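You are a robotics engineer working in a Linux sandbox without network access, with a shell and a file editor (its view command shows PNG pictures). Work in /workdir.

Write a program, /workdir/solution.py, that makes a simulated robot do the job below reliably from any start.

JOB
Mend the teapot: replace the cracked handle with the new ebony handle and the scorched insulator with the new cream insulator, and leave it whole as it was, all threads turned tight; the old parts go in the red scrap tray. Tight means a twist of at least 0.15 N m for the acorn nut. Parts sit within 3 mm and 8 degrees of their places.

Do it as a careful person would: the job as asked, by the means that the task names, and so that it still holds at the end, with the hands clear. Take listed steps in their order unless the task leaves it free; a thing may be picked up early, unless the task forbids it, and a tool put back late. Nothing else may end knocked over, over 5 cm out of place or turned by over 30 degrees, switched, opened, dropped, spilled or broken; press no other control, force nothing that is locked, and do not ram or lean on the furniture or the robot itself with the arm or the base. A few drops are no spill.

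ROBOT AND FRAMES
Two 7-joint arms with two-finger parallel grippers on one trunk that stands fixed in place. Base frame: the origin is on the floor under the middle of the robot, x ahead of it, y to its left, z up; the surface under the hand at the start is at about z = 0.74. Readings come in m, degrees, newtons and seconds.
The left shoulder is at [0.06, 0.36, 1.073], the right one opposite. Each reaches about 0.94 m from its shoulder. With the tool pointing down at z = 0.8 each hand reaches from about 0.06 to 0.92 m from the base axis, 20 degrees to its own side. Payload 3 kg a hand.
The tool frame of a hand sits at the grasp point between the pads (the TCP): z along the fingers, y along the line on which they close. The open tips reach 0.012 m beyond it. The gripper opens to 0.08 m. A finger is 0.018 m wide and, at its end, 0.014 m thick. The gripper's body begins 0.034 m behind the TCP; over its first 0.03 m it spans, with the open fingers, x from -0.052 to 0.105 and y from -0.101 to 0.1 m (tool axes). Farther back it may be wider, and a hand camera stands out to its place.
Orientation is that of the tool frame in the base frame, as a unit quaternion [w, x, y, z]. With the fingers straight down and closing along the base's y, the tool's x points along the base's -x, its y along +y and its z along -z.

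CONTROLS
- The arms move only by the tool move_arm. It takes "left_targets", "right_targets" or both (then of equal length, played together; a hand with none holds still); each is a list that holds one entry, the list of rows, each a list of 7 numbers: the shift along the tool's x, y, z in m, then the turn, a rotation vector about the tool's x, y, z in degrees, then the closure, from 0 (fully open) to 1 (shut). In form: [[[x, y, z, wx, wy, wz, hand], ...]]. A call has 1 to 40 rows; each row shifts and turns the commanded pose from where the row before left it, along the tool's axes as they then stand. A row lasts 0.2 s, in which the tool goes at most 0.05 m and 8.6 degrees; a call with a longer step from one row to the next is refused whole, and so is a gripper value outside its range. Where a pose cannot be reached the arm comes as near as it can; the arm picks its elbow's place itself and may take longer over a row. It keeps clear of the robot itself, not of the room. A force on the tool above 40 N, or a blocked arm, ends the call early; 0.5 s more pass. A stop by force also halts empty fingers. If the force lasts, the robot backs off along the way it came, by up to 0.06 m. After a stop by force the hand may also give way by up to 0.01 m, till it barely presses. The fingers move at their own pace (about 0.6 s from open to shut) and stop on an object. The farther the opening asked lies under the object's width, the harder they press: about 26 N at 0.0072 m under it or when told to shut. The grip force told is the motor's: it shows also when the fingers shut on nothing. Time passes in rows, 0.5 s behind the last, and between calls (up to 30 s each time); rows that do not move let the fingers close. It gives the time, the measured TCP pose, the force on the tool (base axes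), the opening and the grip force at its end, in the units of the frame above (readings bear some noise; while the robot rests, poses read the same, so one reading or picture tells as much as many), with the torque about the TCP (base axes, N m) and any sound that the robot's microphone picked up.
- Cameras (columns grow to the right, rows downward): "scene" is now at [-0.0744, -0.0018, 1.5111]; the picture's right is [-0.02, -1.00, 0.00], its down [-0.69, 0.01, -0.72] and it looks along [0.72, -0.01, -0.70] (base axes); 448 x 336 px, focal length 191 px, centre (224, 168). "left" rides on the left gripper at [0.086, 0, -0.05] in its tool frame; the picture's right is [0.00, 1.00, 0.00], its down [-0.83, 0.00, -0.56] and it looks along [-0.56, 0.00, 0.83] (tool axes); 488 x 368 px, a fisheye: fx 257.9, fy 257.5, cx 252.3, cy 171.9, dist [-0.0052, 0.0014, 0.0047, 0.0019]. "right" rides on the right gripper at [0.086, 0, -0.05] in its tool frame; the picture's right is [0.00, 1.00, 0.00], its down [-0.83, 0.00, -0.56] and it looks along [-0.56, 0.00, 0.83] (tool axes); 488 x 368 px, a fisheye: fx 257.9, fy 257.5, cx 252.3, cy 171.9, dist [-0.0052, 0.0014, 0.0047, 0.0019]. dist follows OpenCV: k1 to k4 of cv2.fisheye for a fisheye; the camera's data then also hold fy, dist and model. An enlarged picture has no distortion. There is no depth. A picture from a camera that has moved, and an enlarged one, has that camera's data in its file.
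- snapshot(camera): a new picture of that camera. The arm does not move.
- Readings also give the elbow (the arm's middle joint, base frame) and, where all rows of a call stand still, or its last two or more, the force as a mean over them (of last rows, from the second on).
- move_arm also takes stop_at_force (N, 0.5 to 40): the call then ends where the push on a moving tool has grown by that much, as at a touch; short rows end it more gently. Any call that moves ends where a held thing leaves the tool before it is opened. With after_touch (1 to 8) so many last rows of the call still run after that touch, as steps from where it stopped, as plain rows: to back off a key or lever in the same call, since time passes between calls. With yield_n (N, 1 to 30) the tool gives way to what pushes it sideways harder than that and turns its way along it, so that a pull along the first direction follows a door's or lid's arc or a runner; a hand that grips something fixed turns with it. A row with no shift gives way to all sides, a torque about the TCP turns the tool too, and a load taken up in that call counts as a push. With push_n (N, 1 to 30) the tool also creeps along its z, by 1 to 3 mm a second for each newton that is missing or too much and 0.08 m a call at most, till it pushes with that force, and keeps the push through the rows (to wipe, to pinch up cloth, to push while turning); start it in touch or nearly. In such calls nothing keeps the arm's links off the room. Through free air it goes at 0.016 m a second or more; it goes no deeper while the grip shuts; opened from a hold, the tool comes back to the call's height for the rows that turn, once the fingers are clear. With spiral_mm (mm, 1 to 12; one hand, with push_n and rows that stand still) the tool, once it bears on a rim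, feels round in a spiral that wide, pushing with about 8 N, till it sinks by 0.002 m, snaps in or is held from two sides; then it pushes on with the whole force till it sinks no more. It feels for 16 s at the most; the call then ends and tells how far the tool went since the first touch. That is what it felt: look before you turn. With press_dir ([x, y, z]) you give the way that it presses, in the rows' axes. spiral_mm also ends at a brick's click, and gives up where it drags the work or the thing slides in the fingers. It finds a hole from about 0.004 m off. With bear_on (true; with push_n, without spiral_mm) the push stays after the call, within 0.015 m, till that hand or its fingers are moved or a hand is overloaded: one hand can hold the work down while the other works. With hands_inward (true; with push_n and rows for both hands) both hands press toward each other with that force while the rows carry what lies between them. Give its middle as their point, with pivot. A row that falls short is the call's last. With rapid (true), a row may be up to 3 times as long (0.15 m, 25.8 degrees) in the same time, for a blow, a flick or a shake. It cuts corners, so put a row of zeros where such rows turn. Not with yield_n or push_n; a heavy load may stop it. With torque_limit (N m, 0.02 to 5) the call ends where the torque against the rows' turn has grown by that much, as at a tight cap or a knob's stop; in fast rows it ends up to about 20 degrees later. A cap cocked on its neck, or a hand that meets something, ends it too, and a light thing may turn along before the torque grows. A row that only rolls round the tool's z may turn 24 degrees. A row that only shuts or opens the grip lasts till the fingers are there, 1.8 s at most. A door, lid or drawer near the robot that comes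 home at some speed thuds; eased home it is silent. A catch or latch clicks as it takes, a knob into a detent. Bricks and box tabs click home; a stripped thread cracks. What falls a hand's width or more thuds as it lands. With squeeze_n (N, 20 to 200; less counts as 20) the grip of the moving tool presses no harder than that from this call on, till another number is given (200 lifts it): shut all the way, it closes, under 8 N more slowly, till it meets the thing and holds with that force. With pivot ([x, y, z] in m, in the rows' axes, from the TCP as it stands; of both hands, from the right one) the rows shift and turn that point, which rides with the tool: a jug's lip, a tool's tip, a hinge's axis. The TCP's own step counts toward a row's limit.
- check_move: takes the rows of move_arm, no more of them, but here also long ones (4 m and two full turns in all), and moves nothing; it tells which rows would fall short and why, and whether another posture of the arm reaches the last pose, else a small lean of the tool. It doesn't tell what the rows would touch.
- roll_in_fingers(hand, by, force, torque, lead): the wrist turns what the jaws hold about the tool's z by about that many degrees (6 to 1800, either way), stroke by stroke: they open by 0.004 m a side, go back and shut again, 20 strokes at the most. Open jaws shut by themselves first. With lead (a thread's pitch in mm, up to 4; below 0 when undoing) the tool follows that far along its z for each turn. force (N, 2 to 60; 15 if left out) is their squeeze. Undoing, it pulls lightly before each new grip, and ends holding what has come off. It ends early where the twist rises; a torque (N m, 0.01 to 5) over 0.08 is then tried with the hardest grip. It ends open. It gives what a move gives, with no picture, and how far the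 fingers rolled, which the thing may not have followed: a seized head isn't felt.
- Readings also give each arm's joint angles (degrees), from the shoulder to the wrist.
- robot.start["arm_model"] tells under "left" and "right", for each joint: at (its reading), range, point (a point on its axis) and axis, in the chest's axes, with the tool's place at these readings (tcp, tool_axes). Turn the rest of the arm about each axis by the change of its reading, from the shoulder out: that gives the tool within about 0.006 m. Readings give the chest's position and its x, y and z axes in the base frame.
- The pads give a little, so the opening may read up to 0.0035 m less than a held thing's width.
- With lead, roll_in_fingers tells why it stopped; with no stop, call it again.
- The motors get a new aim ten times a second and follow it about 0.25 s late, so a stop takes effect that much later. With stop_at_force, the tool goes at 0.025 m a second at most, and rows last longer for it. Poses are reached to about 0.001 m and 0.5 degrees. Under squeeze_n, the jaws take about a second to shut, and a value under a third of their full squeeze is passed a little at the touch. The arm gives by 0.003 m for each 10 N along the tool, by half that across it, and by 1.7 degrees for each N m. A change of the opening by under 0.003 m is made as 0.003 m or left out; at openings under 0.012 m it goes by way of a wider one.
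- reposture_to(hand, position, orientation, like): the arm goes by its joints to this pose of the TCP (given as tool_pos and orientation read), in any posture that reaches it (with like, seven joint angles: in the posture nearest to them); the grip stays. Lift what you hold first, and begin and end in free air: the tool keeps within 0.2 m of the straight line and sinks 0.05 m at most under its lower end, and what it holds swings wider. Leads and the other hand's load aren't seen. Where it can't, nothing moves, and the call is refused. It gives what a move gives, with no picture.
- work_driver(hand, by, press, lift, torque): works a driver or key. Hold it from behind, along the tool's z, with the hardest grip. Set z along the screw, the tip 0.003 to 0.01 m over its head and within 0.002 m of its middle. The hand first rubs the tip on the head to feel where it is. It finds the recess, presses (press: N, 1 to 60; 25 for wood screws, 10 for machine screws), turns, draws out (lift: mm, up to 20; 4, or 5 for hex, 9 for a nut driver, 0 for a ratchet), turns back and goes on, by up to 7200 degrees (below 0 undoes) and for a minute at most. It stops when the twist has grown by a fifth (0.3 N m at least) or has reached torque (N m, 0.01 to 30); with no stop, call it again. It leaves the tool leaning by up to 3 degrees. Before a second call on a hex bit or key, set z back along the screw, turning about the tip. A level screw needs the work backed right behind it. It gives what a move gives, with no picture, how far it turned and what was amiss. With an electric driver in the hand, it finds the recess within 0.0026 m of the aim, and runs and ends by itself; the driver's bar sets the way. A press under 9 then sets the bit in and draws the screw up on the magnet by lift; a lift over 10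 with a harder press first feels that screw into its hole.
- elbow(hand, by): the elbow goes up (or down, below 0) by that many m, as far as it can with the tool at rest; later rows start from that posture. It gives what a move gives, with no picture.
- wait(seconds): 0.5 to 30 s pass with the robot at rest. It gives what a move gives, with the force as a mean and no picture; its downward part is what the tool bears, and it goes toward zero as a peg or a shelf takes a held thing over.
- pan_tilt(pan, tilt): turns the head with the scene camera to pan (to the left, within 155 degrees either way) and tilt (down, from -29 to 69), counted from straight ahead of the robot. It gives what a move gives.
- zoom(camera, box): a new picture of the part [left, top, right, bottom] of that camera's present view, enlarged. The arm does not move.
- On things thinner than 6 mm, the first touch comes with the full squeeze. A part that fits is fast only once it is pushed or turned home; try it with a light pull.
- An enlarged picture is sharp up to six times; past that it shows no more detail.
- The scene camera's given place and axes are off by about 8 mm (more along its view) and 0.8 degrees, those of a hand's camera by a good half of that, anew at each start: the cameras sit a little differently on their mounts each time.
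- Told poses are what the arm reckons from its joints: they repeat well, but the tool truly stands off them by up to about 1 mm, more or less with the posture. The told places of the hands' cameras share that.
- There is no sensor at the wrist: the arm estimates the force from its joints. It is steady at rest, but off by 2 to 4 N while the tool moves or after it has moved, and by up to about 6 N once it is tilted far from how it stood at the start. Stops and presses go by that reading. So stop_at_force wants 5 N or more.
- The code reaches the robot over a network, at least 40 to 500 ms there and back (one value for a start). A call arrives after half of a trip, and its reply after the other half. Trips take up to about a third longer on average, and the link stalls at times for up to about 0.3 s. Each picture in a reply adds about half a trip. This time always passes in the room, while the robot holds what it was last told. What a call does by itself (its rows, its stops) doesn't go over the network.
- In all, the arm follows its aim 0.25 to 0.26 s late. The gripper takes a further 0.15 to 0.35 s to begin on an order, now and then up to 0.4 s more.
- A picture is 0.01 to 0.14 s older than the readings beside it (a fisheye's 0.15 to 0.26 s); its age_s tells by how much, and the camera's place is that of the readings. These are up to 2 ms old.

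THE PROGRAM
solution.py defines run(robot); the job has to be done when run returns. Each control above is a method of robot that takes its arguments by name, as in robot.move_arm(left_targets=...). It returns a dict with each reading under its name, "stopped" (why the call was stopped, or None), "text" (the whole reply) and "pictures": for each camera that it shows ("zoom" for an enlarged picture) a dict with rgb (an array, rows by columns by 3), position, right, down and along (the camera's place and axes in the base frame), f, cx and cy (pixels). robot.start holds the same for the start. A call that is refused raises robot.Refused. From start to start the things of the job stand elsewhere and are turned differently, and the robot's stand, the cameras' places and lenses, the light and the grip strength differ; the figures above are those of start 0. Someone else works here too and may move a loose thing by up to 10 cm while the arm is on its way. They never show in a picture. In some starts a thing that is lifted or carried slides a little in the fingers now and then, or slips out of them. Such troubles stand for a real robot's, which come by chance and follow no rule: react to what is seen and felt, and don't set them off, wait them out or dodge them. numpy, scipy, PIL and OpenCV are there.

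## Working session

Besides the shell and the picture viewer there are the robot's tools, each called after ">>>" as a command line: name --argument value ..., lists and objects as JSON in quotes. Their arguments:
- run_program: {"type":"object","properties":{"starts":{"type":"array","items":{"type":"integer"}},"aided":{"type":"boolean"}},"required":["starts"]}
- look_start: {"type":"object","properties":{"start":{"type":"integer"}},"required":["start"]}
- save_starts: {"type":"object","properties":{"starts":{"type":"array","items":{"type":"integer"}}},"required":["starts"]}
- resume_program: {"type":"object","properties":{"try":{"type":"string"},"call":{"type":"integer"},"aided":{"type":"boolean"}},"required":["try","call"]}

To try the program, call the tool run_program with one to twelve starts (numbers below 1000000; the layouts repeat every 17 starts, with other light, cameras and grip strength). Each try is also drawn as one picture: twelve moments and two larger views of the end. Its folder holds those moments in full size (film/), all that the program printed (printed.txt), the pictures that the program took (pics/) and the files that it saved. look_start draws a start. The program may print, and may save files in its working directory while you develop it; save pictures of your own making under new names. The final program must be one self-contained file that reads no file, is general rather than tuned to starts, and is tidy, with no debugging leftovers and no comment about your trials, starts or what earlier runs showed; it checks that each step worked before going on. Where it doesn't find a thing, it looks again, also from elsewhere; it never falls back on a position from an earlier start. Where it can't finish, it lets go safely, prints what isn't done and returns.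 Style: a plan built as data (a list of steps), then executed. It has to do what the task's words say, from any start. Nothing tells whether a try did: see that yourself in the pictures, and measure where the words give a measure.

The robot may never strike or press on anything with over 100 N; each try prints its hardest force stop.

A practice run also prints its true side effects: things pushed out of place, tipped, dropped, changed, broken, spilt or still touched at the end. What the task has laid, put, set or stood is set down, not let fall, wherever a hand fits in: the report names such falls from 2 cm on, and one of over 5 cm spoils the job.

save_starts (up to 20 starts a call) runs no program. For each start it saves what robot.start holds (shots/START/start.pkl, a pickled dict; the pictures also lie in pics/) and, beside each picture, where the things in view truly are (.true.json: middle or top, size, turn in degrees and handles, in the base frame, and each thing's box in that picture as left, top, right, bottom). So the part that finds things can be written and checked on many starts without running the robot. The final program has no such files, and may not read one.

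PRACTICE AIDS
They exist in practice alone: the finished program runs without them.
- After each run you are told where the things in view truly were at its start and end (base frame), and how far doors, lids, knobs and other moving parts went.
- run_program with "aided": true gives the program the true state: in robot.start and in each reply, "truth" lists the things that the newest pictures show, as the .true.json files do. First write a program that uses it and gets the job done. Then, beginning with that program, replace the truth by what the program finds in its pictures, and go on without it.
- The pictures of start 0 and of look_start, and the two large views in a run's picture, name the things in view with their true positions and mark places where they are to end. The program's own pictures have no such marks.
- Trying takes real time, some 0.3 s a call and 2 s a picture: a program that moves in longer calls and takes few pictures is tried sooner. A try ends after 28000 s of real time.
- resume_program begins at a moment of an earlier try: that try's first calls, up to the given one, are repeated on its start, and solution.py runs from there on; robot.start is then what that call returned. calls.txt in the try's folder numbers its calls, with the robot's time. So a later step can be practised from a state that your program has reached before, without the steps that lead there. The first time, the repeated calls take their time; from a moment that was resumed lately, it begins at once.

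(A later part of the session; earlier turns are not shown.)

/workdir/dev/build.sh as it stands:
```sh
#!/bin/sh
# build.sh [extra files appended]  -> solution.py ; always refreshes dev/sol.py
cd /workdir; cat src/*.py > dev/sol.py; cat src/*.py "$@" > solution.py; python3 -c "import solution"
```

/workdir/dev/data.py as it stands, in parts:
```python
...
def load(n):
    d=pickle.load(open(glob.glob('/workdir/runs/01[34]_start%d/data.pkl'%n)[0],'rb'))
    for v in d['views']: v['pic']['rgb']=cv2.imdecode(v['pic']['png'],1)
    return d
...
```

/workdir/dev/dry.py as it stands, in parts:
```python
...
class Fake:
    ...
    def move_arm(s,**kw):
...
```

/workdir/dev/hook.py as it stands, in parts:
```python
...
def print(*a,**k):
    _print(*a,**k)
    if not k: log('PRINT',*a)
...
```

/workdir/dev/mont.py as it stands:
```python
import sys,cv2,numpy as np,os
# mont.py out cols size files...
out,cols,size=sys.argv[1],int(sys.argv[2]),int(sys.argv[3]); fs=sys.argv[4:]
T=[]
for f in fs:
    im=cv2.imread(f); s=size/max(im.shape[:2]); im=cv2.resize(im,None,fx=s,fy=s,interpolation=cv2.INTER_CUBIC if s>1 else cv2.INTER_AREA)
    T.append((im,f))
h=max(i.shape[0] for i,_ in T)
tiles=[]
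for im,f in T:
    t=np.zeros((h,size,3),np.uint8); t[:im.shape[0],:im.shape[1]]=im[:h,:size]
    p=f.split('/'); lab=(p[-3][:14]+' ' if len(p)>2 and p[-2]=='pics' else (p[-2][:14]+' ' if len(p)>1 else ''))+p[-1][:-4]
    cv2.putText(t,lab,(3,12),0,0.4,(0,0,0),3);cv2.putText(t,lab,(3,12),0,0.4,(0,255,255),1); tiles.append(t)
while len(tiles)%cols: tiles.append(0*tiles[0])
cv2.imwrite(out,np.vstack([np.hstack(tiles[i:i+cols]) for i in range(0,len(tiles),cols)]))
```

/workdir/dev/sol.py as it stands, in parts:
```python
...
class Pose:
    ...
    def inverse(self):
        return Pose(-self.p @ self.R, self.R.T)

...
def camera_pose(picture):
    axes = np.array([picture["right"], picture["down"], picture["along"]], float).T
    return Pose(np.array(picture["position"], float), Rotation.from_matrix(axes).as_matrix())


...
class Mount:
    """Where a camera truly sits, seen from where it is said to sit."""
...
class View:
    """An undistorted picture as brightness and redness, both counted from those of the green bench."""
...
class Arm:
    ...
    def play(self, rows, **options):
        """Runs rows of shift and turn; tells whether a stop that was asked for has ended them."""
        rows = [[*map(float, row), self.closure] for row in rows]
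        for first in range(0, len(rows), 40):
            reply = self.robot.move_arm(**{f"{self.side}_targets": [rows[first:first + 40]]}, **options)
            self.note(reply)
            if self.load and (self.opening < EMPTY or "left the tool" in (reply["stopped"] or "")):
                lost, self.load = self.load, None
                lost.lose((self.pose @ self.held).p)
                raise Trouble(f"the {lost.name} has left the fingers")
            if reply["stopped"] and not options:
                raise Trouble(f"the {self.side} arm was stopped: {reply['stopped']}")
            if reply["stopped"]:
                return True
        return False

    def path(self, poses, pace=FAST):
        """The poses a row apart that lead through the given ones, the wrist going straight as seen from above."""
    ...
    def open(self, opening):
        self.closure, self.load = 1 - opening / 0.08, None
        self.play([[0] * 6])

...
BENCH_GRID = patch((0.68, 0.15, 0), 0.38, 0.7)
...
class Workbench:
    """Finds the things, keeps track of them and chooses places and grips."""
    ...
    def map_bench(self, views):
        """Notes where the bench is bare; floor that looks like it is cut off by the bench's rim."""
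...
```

```bash
cd /workdir && cat src/20_vision.py
```

```text
# ---------------------------------------------------------------- pictures

def camera_pose(picture):
    axes = np.array([picture["right"], picture["down"], picture["along"]], float).T
    return Pose(np.array(picture["position"], float), Rotation.from_matrix(axes).as_matrix())


def sample(image, pixels):
    pixels = np.clip(pixels, -1e4, 1e4).astype(np.float32)
    return cv2.remap(image, pixels[..., 0], pixels[..., 1], cv2.INTER_LINEAR, borderMode=cv2.BORDER_REPLICATE)


def ramp(value, none, full):
    return np.clip((value - none) / (full - none), 0, 1)


COLOURS = {
    "bench": lambda light, red: ramp(red, 0.14, 0.08),
    "silver": lambda light, red: ramp(red, 0.05, 0.11) * ramp(red, 0.45, 0.35) * ramp(light, -0.8, -0.4),
    "cream": lambda light, red: ramp(red, -0.04, 0.0) * ramp(red, 0.36, 0.28) * ramp(light, 0.15, 0.35),
    "dark": lambda light, red: ramp(red, 0.06, 0.12) * ramp(red, 0.6, 0.5) * ramp(light, 0.25, -0.1),
    "black": lambda light, red: ramp(red, 0.06, 0.12) * ramp(red, 0.28, 0.24) * ramp(light, 0.35, 0.05),
    "brown": lambda light, red: ramp(red, 0.22, 0.26) * ramp(red, 0.5, 0.4) * ramp(light, 0.45, 0.2),
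    "burnt": lambda light, red: ramp(red, 0.34, 0.42) * ramp(red, 0.7, 0.6),
    "red": lambda light, red: ramp(red, 0.5, 0.7),
    "ground": lambda light, red: ramp(red, 0.14, 0.08) + ramp(red, 0.58, 0.68),
    "not ground": lambda light, red: ramp(red, 0.05, 0.11) * ramp(red, 0.68, 0.58),
    "not red": lambda light, red: ramp(red, 0.7, 0.5),
}


@dataclass
class Mount:
    """Where a camera truly sits, seen from where it is said to sit."""
    error: Pose = field(default_factory=lambda: Pose(ORIGIN))
    doubt: float = 0.012


class View:
    """An undistorted picture as brightness and redness, both counted from those of the green bench."""

    def __init__(self, picture, mount, told=None, blockers=()):
        self.told, self.mount, self.blockers = told or camera_pose(picture), mount, list(blockers)
        self.f, self.centre = picture["f"], np.array([picture["cx"], picture["cy"]]) - 0.5
        rgb = cv2.GaussianBlur(np.asarray(picture["rgb"], np.float32), (0, 0), 0.8) + 8
        self.size = np.array(rgb.shape[1::-1])
        light, red = np.log(rgb.mean(2)), np.log(rgb[..., 0] / rgb[..., 1])
        bench = red < np.percentile(red[::4, ::4], 15) + 0.05
        self.light, self.red = light - np.median(light[bench]), red - np.median(red[bench])
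        self.shades = np.dstack([2 * np.exp(self.light / 2), 2 * np.minimum(self.red, 0.6)]).astype(np.float32)

    @property
    def camera(self):
        return self.told @ self.mount.error

    def pixels(self, points):
        seen = self.camera.inverse()(points)
        return seen[..., :2] / np.maximum(seen[..., 2:], 1e-3) * self.f + self.centre

    def holds(self, pixels, margin=0):
        return ((pixels >= margin) & (pixels <= self.size - 1 - margin)).all(-1)

    def showing(self, colour, points, without=()):
        """How well, from 0 to 1, each point shows that colour; 0 where one of the pieces `without` is in the way."""
        image = COLOURS[colour](self.light, self.red).astype(np.float32)
        for piece in [*self.blockers, *without]:
            if self.camera.inverse()(piece.points)[:, 2].max() > 0.01:
                cv2.fillConvexPoly(image, cv2.convexHull(self.pixels(piece.points).round().astype(np.int32)), 0)
        pixels = self.pixels(points)
        return sample(image, pixels) * self.holds(pixels)

    def shows(self, kind, pose):
        """Whether the colour of such a thing is seen at that pose."""
        colour, points = kind.probes[0]
        return self.showing(colour, pose(points / 1000)[None]).mean() > 0.4


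class Outline:
    """The visible outline of a shape in a view, and how strong the picture's edges are across it."""

    def __init__(self, view, shape, pose, reach):
        traced = [self.trace(view, piece, pose) for piece in shape]
        owner = np.concatenate([np.full(len(points), k) for k, (points, _) in enumerate(traced)])
        points, normals = (np.concatenate(column) for column in zip(*traced))
        eye = view.camera.p
        seen = view.holds(view.pixels(pose(points)), 3)
        for k, piece in enumerate(shape):
            seen &= (piece.trust > 0) & (owner == k) | (owner != k) & ~piece.hides(points, pose.inverse()(eye), -0.0002)
        for piece in view.blockers:
            seen &= ~piece.hides(pose(points), eye, 0.0005)
        self.view, self.points, self.normals, self.owner = view, points[seen], normals[seen], owner[seen]
        self.trust = np.array([piece.trust for piece in shape])[self.owner]
        self.pixels, self.reach = view.pixels(pose(self.points)), int(reach)
        if len(self.points) < 8:
            raise Trouble("the thing is out of sight")
        across = self.pixels[:, None] + np.arange(-self.reach - 1, self.reach + 2)[:, None] * self.normals[:, None]
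        along = self.normals[:, None, ::-1] * [1, -1]
        profile = sum(sample(view.shades, across + k * along) for k in (-1, 0, 1)) / 3
        step = profile[:, 2:] - profile[:, :-2]
        tone = np.array([piece.tone for piece in shape])[self.owner]
        step[..., 0] *= np.where(step[..., 0] * tone[:, None] > 0, 0.2, 1)
        self.strength = np.linalg.norm(step, axis=2)

    @staticmethod
    def trace(view, piece, pose):
        pixels = view.pixels(pose(piece.points))
        ring = cv2.convexHull(pixels.astype(np.float32), returnPoints=False).ravel()
        ring = np.append(ring, ring[0])
        sides = np.diff(pixels[ring], axis=0)
        lengths = np.linalg.norm(sides, axis=1) + 1e-9
        run = np.append(0, np.cumsum(lengths))
        stops = np.linspace(0, run[-1], int(np.clip(run[-1] / 3, 12, 300)), endpoint=False)
        points = np.array([np.interp(stops, run, column) for column in piece.points[ring].T]).T
        return points, (sides[:, ::-1] * [1, -1] / lengths[:, None])[np.searchsorted(run, stops, "right") - 1]

    def slopes(self, pose):
        """How far the outline moves outward, in pixels, as the thing and the camera are nudged."""
        relative = self.view.camera.inverse() @ pose
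        seen = relative(self.points)
        pull = np.c_[self.normals, -(self.normals * seen[:, :2]).sum(1) / seen[:, 2]] * self.view.f / seen[:, 2:]
        own = pull @ relative.R
        return np.hstack([own, np.cross(self.points, own), -pull, np.cross(pull, seen)])

    def ridges(self):
        """The edges across the outline, each with a clearness from 0 to 1."""
        crest = self.strength >= cv2.dilate(self.strength, np.ones((1, 5), np.uint8))
        crest[:, [0, -1]] = False
        return crest * self.strength ** 2 / (self.strength ** 2 + 0.15 ** 2)

    def nearest_edges(self):
        """For each point, how far outward its edge lies, and how clear that is."""
        ridges, rows = self.ridges(), np.arange(len(self.points))
        best = np.clip((ridges * np.hanning(2 * self.reach + 1)).argmax(1), 1, 2 * self.reach - 1)
        before, top, after = (self.strength[rows, best + k] for k in (-1, 0, 1))
        between = np.clip((after - before) / np.maximum(4 * top - 2 * before - 2 * after, 1e-6), -0.5, 0.5)
        return best - self.reach + between, ridges[rows, best]


def snap(views, shape, pose, spread):
    """The pose, among many within `spread` of the given one, whose outline lies on the most edges."""
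    spread = np.array(spread, float)
    draws = np.random.default_rng(0).uniform(-1, 1, (1500, 6)) * (np.arange(1500) > 0)[:, None]
    for _ in range(3):
        scores = 0
        for view in views:
            reach = np.abs(Outline(view, shape, pose, 1).slopes(pose)[:, :6] * spread).sum(1)
            outline = Outline(view, shape, pose, min(reach.max(), 80) + 3)
            width, ridges = max(1.0, reach.mean() / 10), outline.ridges()
            spans = np.arange(-int(2 * width), int(2 * width) + 1)
            near = np.max([np.roll(ridges, k, 1) * np.exp(-0.5 * (k / width) ** 2) for k in spans], axis=0)
            shifts = np.rint(outline.slopes(pose)[:, :6] @ (draws * spread).T).astype(int) + outline.reach
            scores = scores + np.take_along_axis(near, np.clip(shifts, 0, 2 * outline.reach), 1).sum(0)
        pose, spread = pose.nudged(draws[scores.argmax()] * spread), spread / 3
        if width == 1.0:
            break
    return pose


def refine(views, shape, pose, spread, mount_spread=np.zeros(6), seeds=None):
    """Fits the outline to the edges of all views; gives the pose and the share of the outline that is borne out."""
    spread, total, mount = np.r_[spread, mount_spread], np.zeros(12), views[0].mount
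    for reach in (6, 4, 3):
        outlines = [Outline(view, shape, seed, reach) for view, seed in zip(views, seeds or [pose] * len(views))]
        offsets, clear = (np.concatenate(column) for column in zip(*(o.nearest_edges() for o in outlines)))
        trust = np.concatenate([o.trust for o in outlines])
        for slack in (50, 5, 2, 1) if seeds else (reach / 2, 1, 1):
            moved = [((o.view.pixels(pose(o.points)) - o.pixels) * o.normals).sum(1) for o in outlines]
            misses = offsets - np.concatenate(moved)
            weights = trust ** 2 * clear / (1 + (misses / slack) ** 2)
            slopes = np.vstack([o.slopes(pose) for o in outlines]) * spread
            step = np.linalg.solve(slopes.T * weights @ slopes + 9 * np.eye(12), slopes.T * weights @ misses - 9 * total)
            total += step
            pose, mount.error = pose.nudged((step * spread)[:6]), mount.error.nudged((step * spread)[6:])
        seeds = None
    return pose, float(np.average((clear > 0.3) & (np.abs(misses) < 1.5), weights=trust))


def settle(views, shape, pose, spread):
    """Finds a thing that is within `spread` of the given pose."""
    return refine(views, shape, snap(views, shape, pose, spread), spread)


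CELL = 0.0025


def patch(middle, half_x, half_y):
    """A grid of points on the bench; x grows with the column and y with the row."""
    xs, ys = np.meshgrid(np.arange(-half_x, half_x, CELL), np.arange(-half_y, half_y, CELL))
    return np.dstack([xs, ys, 0 * xs]) + at_height(middle, BENCH)


def guesses(views, kind, grid, without):
    """Upright poses on the grid that show the colours of the probes, with how well they do, the best first."""
    charts = [np.max([view.showing(colour, grid + points[0, 2] / 1000 * UP, without) for view in views], axis=0)
              for colour, points in kind.probes]
    half = int(max(np.linalg.norm(points[:, :2], axis=1).max() for _, points in kind.probes) / 1000 / CELL) + 1
    peaks = []
    for yaw in np.arange(0, max(kind.period, 1), 6):
        score = 1.0
        for chart, (_, points) in zip(charts, kind.probes):
            cells = np.rint(Pose.upright((0, 0, 0), yaw)(points) / 1000 / CELL).astype(int) + half
            stencil = np.zeros((2 * half + 1, 2 * half + 1), np.float32)
            np.add.at(stencil, (cells[:, 1], cells[:, 0]), 1 / len(cells))
            score = score * cv2.filter2D(chart, -1, stencil, borderType=cv2.BORDER_CONSTANT)
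        score = np.maximum(cv2.GaussianBlur(score, (0, 0), 0.4 + half / 40), 0) ** (2 / len(charts))
        for _ in range(3):
            _, top, _, cell = cv2.minMaxLoc(score)
            peaks.append((top, Pose.upright(grid[cell[::-1]], yaw)))
            cv2.circle(score, cell, half, 0, -1)
    kept = []
    for top, pose in sorted(peaks, key=lambda peak: -peak[0]):
        if top > 0.4 and all(flat(pose.p - other.p) > 0.015 or abs(wrap(pose.yaw - other.yaw)) > 15 for _, other in kept):
            kept.append((top, pose))
    return kept[:6]


def gleam(views, guess, without):
    """Where near the guess a spot of a nut's size stands out from the ground, and how cleanly (0 to 1)."""
    spots = guess.p + block(np.arange(-10, 10.1, 0.5), np.arange(-10, 10.1, 0.5), [13]) / 1000
    rings = [spots[:, None] + turned(block(radii, [0], [0])[:, :2], 24) / 1000 for radii in ((5, 8, 9.5), (14, 16))]
    core, halo = (np.mean([view.showing("not ground", ring, without) for view in views], axis=(0, 2)) for ring in rings)
    score = core * (1 - halo)
    return Pose(at_height(spots[score >= 0.93 * score.max()].mean(0), guess.p[2])), score.max()


def best_lie(views, kind, guess, tilts):
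    """Pose, share and tilt of the way of lying near the guess whose outline fits best."""
    fits = []
    for tilt in (0, *tilts):
        shape, any_way = placed(kind.shape, kind.lying(tilt)), tilt and not kind.period
        spread = [0.007, 0.007, views[0].mount.doubt, 0, 0, 0.2 if any_way else 0.1 * bool(kind.period)]
        for yaw in range(0, 180, 20) if any_way else [0]:
            fits.append((*settle(views, shape, guess @ Pose.upright(ORIGIN, yaw), spread), tilt))
    return max(fits, key=lambda fit: fit[1])


def spot(views, kind, grid, without=(), fallen=False):
    """Where on the grid a thing of that kind is, going by colours and outline; None if it is not seen."""
    best, merit = None, 0.0
    for score, guess in guesses(views, kind, grid, without):
        view = min(views, key=lambda v: np.abs(v.pixels(guess.p) / v.size - 0.5).max())
        least = 0.65 if kind is NUT else max(0.35, 0.25 / score) if fallen else max(0.55, 0.42 / score)
        with suppress(Trouble):
            pose, share, *_ = gleam([view], guess, without) if kind is NUT else best_lie([view], kind, guess, kind.tilts * fallen)
            if share > least and score ** 2 * share > merit:
                best, merit = pose, score ** 2 * share
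    return best


BALL = unit(np.random.default_rng(0).normal(size=(9000, 3)))


def fluting(view, poses):
    """For each of some poses of a nut on one spot, how well (-1 to 1) the streaks on it run along its flutes."""
    middle = np.mean([pose(0.01 * UP) for pose in poses], axis=0)
    sight, light = view.camera.p - middle, view.shades[..., 0]
    normals = BALL[BALL @ unit(unit(sight) + UP) > 0.7]
    points = middle + NUT.width / 2 * normals
    pixels, fine = view.pixels(points), light - cv2.GaussianBlur(light, (0, 0), 0.001 * view.f / np.linalg.norm(sight))
    slopes = unit(sample(np.dstack(np.gradient(fine)[::-1]), pixels[None])[0], 0.02)

    def change(ways):
        return np.sum((slopes * unit(view.pixels(points + 1e-4 * ways) - pixels)).sum(1) ** 2)

    rounds = [np.cross(pose.R[:, 2], normals) for pose in poses]
    across, along = np.array([(change(ways), change(np.cross(normals, ways))) for ways in rounds]).T
    return (across - along) / (across + along)


def nut_lie(views, guess):
    """Pose and tilt of a nut. It mirrors the bench, so its foot and its flutes tell more than its outline."""
    poses = [Pose.upright(guess.p, yaw) for yaw in range(0, 360, 5)]
    streaks = np.mean([fluting(view, [each @ NUT.lying(60) for each in poses]) for view in views], axis=0)
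    along = poses[streaks.argmax()]
    if streaks.max() > 0.28:
        tilt, seeds, otherwise = ON_SIDE, (along, along @ Pose.upright(ORIGIN, 180)), (along, ON_SHOULDER)
    else:
        tilt, seeds, otherwise = ON_DOME, poses[::6], (guess, 0)
    fits = [settle(views, placed(NUT_FOOT, NUT.lying(tilt)), seed, [0.003, 0.004, 0.002, 0, 0, 0.26]) for seed in seeds]
    pose, share = max(fits, key=lambda fit: fit[1])
    return (pose, tilt) if share > 0.42 else otherwise


def lie_of(views, kind, guess, others):
    """Pose and tilt of a fallen thing; no pose if the views that are open to the spot do not bear it out."""
    middle = guess([[0, 0, 0.01]])
    views = [view for view in views if view.holds(view.pixels(middle), 20)[0]
             and not any(piece.hides(middle, view.camera.p, 0.005)[0] for piece in [*others, *view.blockers])]
    if not views:
        return None, 0
    if kind is NUT:
        pose, share = gleam(views, guess, others)
        return nut_lie(views, pose) if share > 0.7 else (None, 0)
    pose, share, tilt = best_lie(views, kind, guess, kind.tilts)
    return (pose, tilt) if share > 0.45 and np.mean([view.shows(kind, pose) for view in views]) > 0.6 else (None, 0)
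```

```bash
cd /workdir && cp dev/sol.py solution.py && cat >> solution.py <<'EOF'


def run(robot):
    np.set_printoptions(suppress=True, precision=1)
    def show(tag, r):
        s = robot.snapshot(camera="left")
        print(tag, np.array(r["left_tool_pos"]) * 1e3, r["left_orientation"], r["left_ft_force"], r["left_opening"], r["stopped"])
        for t in s.get("truth", []):
            if any(k in str(t.get("name")) for k in ("nut", "handle", "pot")):
                print("   ", {k: v for k, v in t.items() if k not in ("box", "size")})
    print(robot.start["text"][:400])
    show("start", robot.move_arm(left_targets=[[[0, 0, 0, 0, 0, 0, 1]]]))
    show("up5", robot.move_arm(left_targets=[[[0, 0, -0.005, 0, 0, 0, 1], [0] * 6 + [1]]]))
    show("up20", robot.move_arm(left_targets=[[[0, 0, -0.015, 0, 0, 0, 1], [0] * 6 + [1]]]))
EOF
```

```text
(no output)
```

>>> resume_program --try "038_start121" --call 320 --aided true

```text
start 121: the program ran to its end; ended at 615 s after 6 calls; force stops 0; side effects: pot nut0 is still touched; picture: runs/039_start121/film.png
truly, at the start (base frame, m): silver teapot middle [0.71, 0.094, 0.822], turned -101.0 degrees; cream insulator middle [0.79, -0.059, 0.745], turned -45.0 degrees; cream insulator middle [0.696, 0.026, 0.873], turned -101.0 degrees; ebony handle middle [0.726, 0.339, 0.748], turned 100.0 degrees; acorn nut middle [0.714, 0.112, 0.906], turned -101.0 degrees; acorn nut middle [0.696, 0.026, 0.906], turned -101.0 degrees; cracked handle middle [0.705, 0.069, 0.887], turned -101.0 degrees; scorched insulator middle [0.714, 0.112, 0.873], turned -101.0 degrees; pot scrap top [0.75, -0.24, 0.744], turned -93.0 degrees
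truly, at the end (base frame, m): silver teapot middle [0.627, 0.127, 0.841], turned -90.0 degrees; cream insulator middle [0.627, 0.142, 0.893], turned -67.0 degrees; cream insulator middle [0.628, 0.055, 0.887], turned -91.0 degrees; ebony handle middle [0.628, 0.097, 0.904], turned 89.0 degrees; acorn nut middle [0.628, 0.139, 0.932], turned 73.0 degrees; acorn nut middle [0.679, -0.068, 0.751], turned 44.0 degrees; cracked handle middle [0.766, -0.242, 0.752], turned -93.0 degrees; scorched insulator middle [0.724, -0.27, 0.749], turned -93.0 degrees; pot scrap top [0.75, -0.24, 0.744], turned -93.0 degrees; teapot leaflet middle [0.98, 0.01, 0.873], turned -96.0 degrees; red scrap tray middle [0.75, -0.24, 0.752], turned -93.0 degrees
, 1.0, -0.002] [-1.2, -2.4, -2.6] 0.0233 None
    {'name': 'silver teapot', 'centre': [0.628, 0.12, 0.822], 'yaw': -89.0, 'tilt': 0, 'foot_top_z': [0.74, 0.904]}
    {'name': 'ebony handle', 'centre': [0.628, 0.095, 0.887], 'yaw': 90.0, 'tilt': 0, 'foot_top_z': [0.879, 0.895]}
    {'name': 'acorn nut', 'centre': [0.627, 0.138, 0.912], 'yaw': 74.0, 'tilt': 0, 'foot_top_z': [0.901, 0.923]}
    {'name': 'acorn nut', 'centre': [0.679, -0.068, 0.751], 'yaw': 44.0, 'tilt': 0, 'foot_top_z': [0.74, 0.762]}
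    {'name': 'cracked handle', 'centre': [0.766, -0.242, 0.752], 'yaw': -93.0, 'tilt': 0, 'foot_top_z': [0.744, 0.76]}
    {'name': 'pot scrap', 'top': [0.75, -0.24, 0.744], 'yaw': -93.0}
    {'name': 'teapot leaflet', 'centre': [0.98, 0.01, 0.873], 'yaw': -96.0, 'tilt': 0, 'foot_top_z': [0.74, 1.005]}
up5 [627.7 138.1 918.4] [-0.001, -0.008, 1.0, 0.003] [-1.0, -0.7, -7.1] 0.0233 None
    {'name': 'silver teapot', 'centre': [0.627, 0.122, 0.824], 'yaw': -90.0, 'tilt': 2, 'foot_top_z': [0.74, 0.909]}
    {'name': 'ebony handle', 'centre': [0.628, 0.096, 0.888], 'yaw': 90.0, 'tilt': 2, 'foot_top_z': [0.879, 0.898]}
    {'name': 'acorn nut', 'centre': [0.627, 0.138, 0.915], 'yaw': 73.0, 'tilt': 2, 'foot_top_z': [0.903, 0.926]}
    {'name': 'acorn nut', 'centre': [0.679, -0.068, 0.751], 'yaw': 44.0, 'tilt': 0, 'foot_top_z': [0.74, 0.762]}
    {'name': 'cracked handle', 'centre': [0.766, -0.242, 0.752], 'yaw': -93.0, 'tilt': 0, 'foot_top_z': [0.744, 0.76]}
    {'name': 'pot scrap', 'top': [0.75, -0.24, 0.744], 'yaw': -93.0}
    {'name': 'teapot leaflet', 'centre': [0.98, 0.01, 0.873], 'yaw': -96.0, 'tilt': 0, 'foot_top_z': [0.74, 1.005]}
up20 [628.3 138.5 936.2] [0.0, -0.008, 1.0, 0.002] [-0.6, -0.8, -7.6] 0.0234 None
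    {'name': 'silver teapot', 'centre': [0.627, 0.127, 0.841], 'yaw': -90.0, 'tilt': 4, 'foot_top_z': [0.752, 0.929]}
    {'name': 'ebony handle', 'centre': [0.628, 0.097, 0.904], 'yaw': 89.0, 'tilt': 4, 'foot_top_z': [0.891, 0.916]}
    {'name': 'acorn nut', 'centre': [0.628, 0.139, 0.932], 'yaw': 73.0, 'tilt': 4, 'foot_top_z': [0.92, 0.944]}
    {'name': 'acorn nut', 'centre': [0.679, -0.068, 0.751], 'yaw': 44.0, 'tilt': 0, 'foot_top_z': [0.74, 0.762]}
    {'name': 'cracked handle', 'centre': [0.766, -0.242, 0.752], 'yaw': -93.0, 'tilt': 0, 'foot_top_z': [0.744, 0.76]}
    {'name': 'pot scrap', 'top': [0.75, -0.24, 0.744], 'yaw': -93.0}
    {'name': 'teapot leaflet', 'centre': [0.98, 0.01, 0.873], 'yaw': -96.0, 'tilt': 0, 'foot_top_z': [0.74, 1.005]}
```

```bash
cd /workdir && dev/build.sh >/dev/null; head -c 700 runs/039_start121/printed.txt; echo; cat > dev/t_123.py <<'EOF'
import sys,glob,json; sys.path.insert(0,'/workdir/dev')
from sol import *
np.set_printoptions(suppress=True,precision=2)
N=np.array([.717,-.362,.751])
def pic(f):
    j=json.load(open(f)); j['rgb']=cv2.imread(f[:-4]+'png')[...,::-1]; return j
if __name__=='__main__':
    out=[]
    for f in sorted(glob.glob('/workdir/runs/038_start123/pics/*_zoom.json'),key=lambda f:int(f.split('/')[-1].split('_')[0])):
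        j=json.load(open(f)); s=camera_pose(j).inverse()(N); px=s[:2]/s[2]*j['f']+[j['cx'],j['cy']]
        n=int(f.split('/')[-1].split('_')[0])
        if n>430 and s[2]>0 and (px>10).all() and (px<478).all(): out.append((n,int(px[0]),int(px[1]),int(.012*j['f']/s[2])))
    print(len(out),out[:16])
EOF
python dev/t_123.py; ls runs/038_start123/pics | wc -l
```

```text
t: 611.0
left_tool_pos: [0.6281, 0.1374, 0.9156]
left_orientation: [0.0, -0.008, 1.0, -0.002]
left_ft_force: [-1.7, -0.8, 0.6]
left_torque: [-0.04, -0.08, 0.02]
left_opening: 0.0233
left_gripper_force: 31.6
left_joint angles: [38.7, 22.6, -18.2, 113.4, 10.0, 45.4, 15.6]
left_elbow: [0.228, 0.2591, 1.335]
right_tool_pos: [0.41, -0.5798, 1.1171]
right_orientation: [-0.001, 0.002, 1.0, 0.002]
right_f
start [627.8 137.9 915.6] [-0.001, -0.008, 1.0, -0.002] [-1.2, -2.4, -2.6] 0.0233 None
    {'name': 'silver teapot', 'centre': [0.628, 0.12, 0.822], 'yaw': -89.0, 'tilt': 0, 'foot_top_z': [0.74, 0.904]}
    {'name': 'ebony handle', 'centre': [0.628, 0.095, 0.887], 'yaw': 90.0, 'tilt': 0, 'foot_top_
36 [(458, 79, 337, 12), (462, 128, 325, 14), (476, 129, 326, 14), (480, 343, 166, 8), (516, 49, 303, 14), (522, 192, 336, 14), (528, 185, 86, 19), (531, 188, 476, 10), (621, 343, 166, 8), (644, 51, 302, 14), (650, 188, 475, 10), (681, 192, 338, 13), (693, 186, 85, 19), (751, 343, 166, 8), (774, 51, 303, 14), (780, 189, 477, 10)]
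646
```

```bash
cd /workdir && python dev/mont.py /tmp/m.jpg 3 330 runs/038_start123/pics/{462,480,528}_zoom.png
```

```text
(no output)
```

View /tmp/m.jpg

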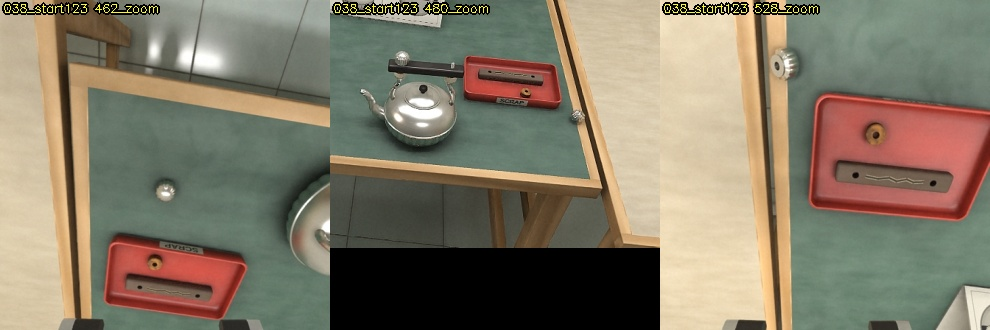

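```bash
cd /workdir; cat > /tmp/a.py <<'EOF'
import sys; sys.path.insert(0,'/workdir/dev')
from t_123 import *
Z=[l.split() for l in open('/workdir/runs/038_start123/calls.txt') if l.strip().endswith('zoom')]
F=sorted(glob.glob('/workdir/runs/038_start123/pics/*_zoom.json'),key=lambda f:int(f.split('/')[-1].split('_')[0]))
for z,f in zip(Z,F):
    n=int(f.split('/')[-1].split('_')[0])
    if 450<n<486 or n<30: j=json.load(open(f)); print(n,z[0],z[1],np.array(j['position'])*1e3,int(j['f']))
EOF
python /tmp/a.py; cat src/10_shapes.py | sed -n '45,130p'
```

```text
6 5 7.7 [ -76.7   10.8 1508.3] 743
7 6 7.8 [ -76.7   10.8 1508.3] 743
8 7 7.9 [ -76.8   10.8 1508.3] 743
12 10 15.2 [ 617.4   57.  1127.3] 361
14 12 18.4 [ 628.4  -33.2 1004.4] 337
17 14 21.9 [ 689.    71.5 1004.9] 337
19 16 25.3 [ 794.8   11.7 1005.1] 331
25 20 37.3 [ 599.3  -71.4 1127.6] 361
27 22 40.2 [ 634.1   15.3 1004.3] 332
456 408 747.4 [593.5 -67.  998.8] 346
458 410 750.7 [591.7  44.  998.2] 413
462 414 761.3 [ 537.3 -287.4 1038.7] 394
466 417 768.4 [ 579.3 -283.5  849.9] 930
476 427 782.7 [ 538.3 -288.5 1040. ] 396
480 431 787.6 [ -76.8   10.8 1508.3] 743
481 432 787.7 [ -76.7   10.8 1508.3] 743
482 433 787.8 [ -76.7   10.8 1508.3] 749
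485 436 793.5 [ 635.9  597.1 1039.5] 394


def pipe(knots, trust):
    """A bent rod through (x, z, radius) knots."""
    balls = [rounded([(x, 0, z)], radius) for x, z, radius in knots]
    return [Piece(np.vstack(pair), trust=trust) for pair in zip(balls, balls[1:])]


def border(x, y, z, count=5):
    steps = np.linspace(-1, 1, count)
    return np.vstack([block(x * steps, (-y, y), [z]), block((-x, x), y * steps, [z])])


def placed(shape, pose):
    return [piece.moved(pose) for piece in shape]


def columns(points):
    """The points, given in millimetres, and those below them down to the bench."""
    return np.vstack([points * [1, 1, share] for share in np.linspace(0.1, 1, 10)]) / 1000


@dataclass
class Kind:
    """Sizes are counted from the middle of the underside; a probe is a colour and level points that show it.

    It looks the same again after a turn of `period` degrees (0: it is round), and may fall over by `tilts`.
    """
    shape: list
    probes: list
    period: float
    width: float = 0.022
    grip_height: float = 0.0145
    tilts: tuple = ()

    def lying(self, tilt):
        """Its pose when it has rolled over by `tilt` on the spot where it stood."""
        points, roll = self.shape[0].points, turn([np.radians(tilt), 0, 0])
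        return Pose(-at_height(roll[:, 2] * points[:, 2].max() / 2, (points @ roll[2]).min()), roll)


def handle_kind(colour):
    bar = Piece(rounded(block((-63, 63), (-7.8, 7.8), (3.2, 12.8)), 3), -1)
    holes = [Piece(turned([(3.4, 15.9), (3.4, 16)], 24) + [x, 0, 0], -1) for x in (-44, 44)]
    return Kind([bar, *holes], [(colour, border(56, 4, 12)), ("ground", border(82, 26, 8))], 180, tilts=(ON_SIDE,))


def ring_kind(colour):
    shape = [Piece(turned([(9.6, 0), (10.4, 0.7), (10.4, 10.3), (9.6, 11)])), Piece(turned([(3.4, 10.9), (3.4, 11)], 24), -1)]
    return Kind(shape, [(colour, turned([(6.5, 11)], 12)), ("ground", turned([(21, 5)], 16))], 0, 0.020, 0.014, (ON_SIDE,))


STUD, STUD_TOP = 0.044, 0.164
RING_SEAT, HANDLE_SEAT, NUT_SEAT = 0.128, 0.139, 0.155
TRAY_FLOOR = 0.004
ON_SHOULDER, ON_SIDE, ON_DOME = 48, 90, 139

NUT = Kind([Piece(turned([(8.5, 0), (11.75, 4), (12.2, 9), (12.1, 14), (10.7, 17.5), (7.2, 20.7), (1, 22)]), trust=0.5)],
           [("silver", turned([(2, 18), (6, 18)], 8)), ("ground", turned([(25, 11)], 16))], 0, 0.024)
NUT_FOOT = [Piece(turned([(8.7, 0), (8.7, 0.1)])), Piece(turned([(3, -0.1), (3, 0)], 24))]
TRAY = Kind([Piece(np.vstack([turned([(6, 0), (10, 24)], 16) + c for c in block((-85, 85), (-50, 50), [0])]))],
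            [("red", border(82, 46, 14)), ("not red", border(106, 74, 14))], 180)
LEAFLET = Kind([Piece(np.vstack([block((0, 193), (-210, 210), [0]), block([135], (-210, 210), [265])]))],
               [("cream", block((12, 24), np.linspace(-195, 195, 9), [10])),
                ("bench", np.vstack([block([-20], np.linspace(-200, 200, 9), [0]), block((0, 10, 20), (-235, 235), [0])]))], 360)
POST = (pipe([(51, 68, 4.3), (55.5, 82, 4.3), (52, 97, 4.2), (44.5, 113, 4)], 0.3)
        + [Piece(turned([(4.5, 118), (8, 123), (9, 128)]) + [44, 0, 0], trust=0.5),
           Piece(turned([(2.9, 128), (2.9, 163.3), (2.3, 164)], 24) + [44, 0, 0])])
BELLY = [(51, 0), (63, 12), (68.3, 34), (68.3, 36), (65, 52), (59, 63), (46, 74), (34, 80)]
POT = Kind([Piece(turned(BELLY, 64), trust=0.4), Piece(turned([(3.5, 93), (7.4, 98), (7.4, 101), (5, 105.5), (1, 107)]), -1),
            *pipe([(87, 46, 7), (101, 70, 5.3), (111, 77, 4.8)], 0.3), *POST, *placed(POST, Pose.upright(ORIGIN, 180))],
           [("silver", turned([(25, 62), (45, 62)], 12)), ("bench", turned([(84, 40)], 24)),
            ("silver", block((98, 104, 110), [0], [72]))], 360)
FINGER = [Piece(block((-10, 10), (-1, 15), (-12, 13))),
          Piece(np.vstack([block((-11, 11), (7, 18), [-8]), block((-12, 12), (13, 40), [-40])]))]

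POT_BULK = columns(np.vstack([turned([(68, 45), (55, 68), (34, 85)], 24), block(np.linspace(-66, 66, 9), (-12, 12), [178]),
                              block((80, 95, 110, 120), (-6, 6), [82])]))
TRAY_BULK = np.vstack([border(95, 60, z, 25) for z in (12, 24)]) / 1000
LEAFLET_BULK = np.vstack([block([z / 2], np.linspace(-210, 210, 29), [z]) for z in range(10, 270, 17)]) / 1000
HAND_BOXES = np.array([[(-10, -38, -34), (10, 38, 12)], [(-22, -103, -110), (22, 103, -34)],
                       [(-52, -50, -110), (0, 50, -44)], [(0, -18, -110), (116, 18, -42)],
                       [(-55, -103, -280), (85, 103, -110)]]) / 1000
WRIST_JOINTS, WRIST_RADIUS = block([88], (0, -75), [-207]) / 1000, 0.042
```

```bash
cd /workdir && grep -c "left the fingers" runs/0[123]*/printed.txt | grep -v ":0" | tr '\n' ' '; echo; grep -h "left the fingers" runs/0[23]*/printed.txt | sed 's/has left the fingers//' | sed 's/^[0-9. ]*//' | sort | uniq -c | sort -rn | head -20; ls -d runs/0[23]* | wc -l; head -c 1500 dev/dry.py
```

```text
runs/019_start12/printed.txt:2 runs/023_start7/printed.txt:1 runs/024_start18/printed.txt:1 runs/024_start19/printed.txt:1 runs/024_start27/printed.txt:2 runs/025_start27/printed.txt:1 runs/026_start19/printed.txt:2 runs/026_start21/printed.txt:1 runs/026_start32/printed.txt:2 runs/027_start6/printed.txt:3 runs/031_start37/printed.txt:1 runs/031_start40/printed.txt:1 runs/032_start102/printed.txt:1 runs/035_start108/printed.txt:3 runs/035_start111/printed.txt:1 runs/036_start115/printed.txt:1 runs/038_start123/printed.txt:1 runs/038_start124/printed.txt:1 
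      8 turn the right nut on tight: the right nut 
      3 ready: the ebony handle 
      2 take off the right nut: the right nut 
      2 take off the left nut: the left nut 
      2 setup the left nut 
      2 ready: the left nut 
      1 setup the right nut 
      1 ready: the new insulator 
      1 raise Trouble(f"the {lost.name} ")
      1 lay the cracked handle in the tray: the cracked handle 
      1 <run_path>.Trouble: the left nut 
72
import sys,time,traceback; sys.path.insert(0,'/workdir/dev')
from t_spot import *
import sol
class Fake:
    class Refused(Exception): pass
    def __init__(s,n):
        s.start=FR(n).start; s.d=dict(s.start); s.t=0; s.bad={}; s.step=0
    def move_arm(s,**kw):
        a='left' if 'left_targets' in kw else 'right'; arm=s.job.arms[a]; P=arm.pose; rows=kw[a+'_targets'][0]; assert 1<=len(rows)<=40
        who='/'.join([f.name for f in traceback.extract_stack()[:-1] if f.name not in('play','go','arrive','<lambda>')][-2:])
        obs=s.job.obstacles() if s.job.standing() else None
        for r in rows:
            r=np.array(r); assert np.linalg.norm(r[:3])<=.05 and (np.linalg.norm(r[3:6])<=8.6 or abs(r[5])<=24 and not r[3:5].any()),r
            P=P.nudged(np.r_[r[:3],np.radians(r[3:6])]); s.t+=.2
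            e=flat(P(WRIST)-arm.shoulder); w=abs(arm.angles(P)[0]-arm.easy_yaw(P.p))
            for k,v,b in (('far',e*1e3,e>REACH+.004),('near',-e*1e3,e<.27),('wrist',w,w>WRIST_PLAY+6)):
                if b: s.bad[s.step,who,k]=max(s.bad.get((s.step,who,k),-1e9),round(v))
            if obs is not None and not any(k in who for k in('grasp','spin','comes_free','lift_off','lower','peck','steadied','move_pot','resistance','open','shut','roll','put_on','fit')):
                c=arm.clearance(P,obs)
                if c<.003 and not who.endswith('set_down'): s.bad[s.step,who,'clear']=(round(c*1e3),(P.p*1e3).round().tolist())
        s.t+=.8; x,y,z,w=Rotation.from_matrix(P.R).as_quat()
```

```bash
cd /workdir && for r in 023_start7 026_start19 026_start21 026_start32 031_start37 031_start40 036_start115; do echo "== $r"; grep -B1 "left the fingers" runs/$r/log.txt | cut -c1-330 | grep -v "^--"; done; tail -c 1900 dev/dry.py
```

```text
== 023_start7
520  1016   R carry/go [578.   59.  948.4] y62 o0.0 F [ 0.8 -1.   0.9] Tz 0.01 STOP stopped in row 11 (right hand): the held thing left the tool; the commanded pose is now the measured one
520  1016 PRINT turn the right nut on tight: the right nut has left the fingers
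== 026_start19
113   241   L carry/go [600.7 350.7 885.6] y-30 o0.0 F [-0.1  0.  -0.4] Tz 0.11 q-42,21,42,128,-23,38,-13 e1.35 STOP stopped in row 8 (left hand): the held thing left the tool; the commanded pose is now the measured one
113   241 PRINT take off the left nut: the left nut has left the fingers
239   496   L carry/go [679.9 430.6 949.7] y-126 o14.0 F [ 1.1 -2.  -0.6] Tz 0.26 q42,23,-47,121,-2,27,-124 e1.34 STOP stopped in row 12 (left hand): the held thing left the tool; the commanded pose is now the measured one
239   496 PRINT ready: the left nut has left the fingers
== 026_start21
199   427   L carry/go [680.2 248.8 794.8] y-55 o0.0 F [-2.1 -1.6  1.3] Tz 0.19 q12,36,-2,113,27,23,-69 e1.28 STOP stopped in row 4 (left hand): the held thing left the tool; the commanded pose is now the measured one
199   427 PRINT setup the left nut has left the fingers
== 026_start32
209   394   R carry/go [ 679.7 -161.3  796. ] y71 o0.0 F [ 0.   1.9 -0.1] Tz -0.05 q-27,54,47,103,-50,40,-26 e1.21 STOP stopped in row 7 (right hand): the held thing left the tool; the commanded pose is now the measured one
209   394 PRINT setup the right nut has left the fingers
259   478   L carry/go [713.1 478.  795.2] y-60 o0.0 F [-1.6  1.4  0.7] Tz 0.09 q-145,-61,125,95,59,55,-101 e1.18 STOP stopped in row 8 (left hand): the held thing left the tool; the commanded pose is now the measured one
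259   478 PRINT ready: the ebony handle has left the fingers
== 031_start37
119   258   L lift_off/go [515.2 219.9 943.9] y-25 o0.0 F [-1.1  0.2  1.2] Tz -0.22 q-32,-1,50,141,2,39,-10 e1.39 STOP stopped in row 1 (left hand): the held thing left the tool; the commanded pose is now the measured one
119   258 PRINT take off the left nut: the left nut has left the fingers
== 031_start40
402   719   R carry/go [ 501.  -231.   795.5] y36 o0.0 F [-1.2  1.1 -1.2] Tz 0.09 q10,18,4,144,-6,16,-14 e1.35 STOP stopped in row 4 (right hand): the held thing left the tool; the commanded pose is now the measured one
402   719 PRINT turn the right nut on tight: the right nut has left the fingers
== 036_start115
429   752   R carry/go [ 429.7 -159.1  778. ] y28 o0.0 F [0.4 0.4 0.4] Tz 0.06 q57,20,-21,148,34,13,-25 e1.34 STOP stopped in row 1 (right hand): the held thing left the tool; the commanded pose is now the measured one
429   752 PRINT turn the right nut on tight: the right nut has left the fingers
re'],BENCH),T[tn]['yaw']+180)
    t=T['teapot leaflet']; J.things['leaflet'].pose=Pose.upright(at_height(t['centre'],BENCH),t['yaw']+90)@Pose(np.array([-.0965,0,0]))
    m=Mount(); J.portraits=[View(x['pic'],m) for x in d['views'] if x['tag'] in('pot',)][:4]
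    J.home=J.pot.pose; th=J.things; th["ebony handle"].seat, th["new insulator"].seat = th["cracked handle"].seat, th["scorched insulator"].seat
    def jspot(thing,*a): return True
    J.spot=jspot; J.map_bench=lambda v:0; J.resistance=lambda a:.3
    for a in J.arms.values(): a.look=lambda *a,**k:V0(); a.park()
    sol.settle=lambda v,s,p,sp:(p,.9); sol.lie_of=lambda v,k,g,o:(g,0); sol.print=lambda *a:0
    def tell(name,fmt):
        old=getattr(J,name)
        def f(*a,**k):
            t=time.time(); x=old(*a,**k); out.append(fmt(x)+('(%.0fs)'%(time.time()-t) if time.time()-t>1.5 else '')); return x
        setattr(J,name,f)
    tell('work_place',lambda P:'' if P is J.pot.pose else 'W%d,%d/%d'%(*P.p[:2]*1e3,P.yaw))
    tell('best_grip',lambda g:'G-' if not g else 'G%s%.0f%s'%(g.arm.side[0],g.awkwardness,'' if g.square else '!'))
    tell('free_place',lambda P:'F%d,%d'%(*P.p[:2]*1e3,))
    for a in J.arms.values():
        def lower(goal,force=6,a=a,old=a.lower):
            if a.load and a.load.kind is NUT and goal.p[2]>.85 and flat((goal@a.held).p-J.pot.pose(a.load.seat.p))>.003: old(goal.raised(.005)); return .003
            return old(goal,force)
        a.lower=lower
    if setup: setup(J,r)
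    for i,step in list(enumerate(PLAN))[5:]:
        r.step=i
        try: step[1](J,*step[2:])
        except Trouble as e: out.append('FAIL %d %s'%(i,e)); break
    print(n,'home %d,%d/%d'%(*J.home.p[:2]*1e3,J.home.yaw),*filter(None,out),'back %d'%(flat(J.pot.pose.p-J.home.p)*1e3),'t%d'%r.t); 
    if r.bad: print('    ',r.bad)
if __name__=='__main__':
    for n in ([int(a) for a in sys.argv[1:]] or STARTS): dry(n)
```

```bash
cd /workdir && cat > /tmp/b.py <<'EOF'
import sys; sys.path.insert(0,'/workdir/dev')
from t_123 import *
tiles=[]
for s in (123,121,120,122,124,128):
    F=sorted(glob.glob(f'/workdir/runs/038_start{s}/pics/*_zoom.json'),key=lambda f:int(f.split('/')[-1].split('_')[0]))
    W=Workbench.__new__(Workbench); W.bare=np.zeros(BENCH_GRID.shape[:2],bool)
    V=[View(pic(f),Mount()) for f in F[:16]]
    W.map_bench(V[3:11]+V[:3]+V[11:14])
    edges = ConvexHull(BENCH_GRID[W.bare][:, :2]).equations
    d=(BENCH_GRID[...,:2]@edges[:,:2].T+edges[:,2]).max(2)
    im=np.dstack([W.bare*200,(d<0)*120,(d<-.22)*255]).astype(np.uint8)
    tiles.append(cv2.resize(im,None,fx=.5,fy=.5)); tiles[-1][:,-2:]=255
cv2.imwrite('/tmp/m.jpg',np.hstack(tiles))
EOF
python /tmp/b.py
```

```text
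(no output)
```

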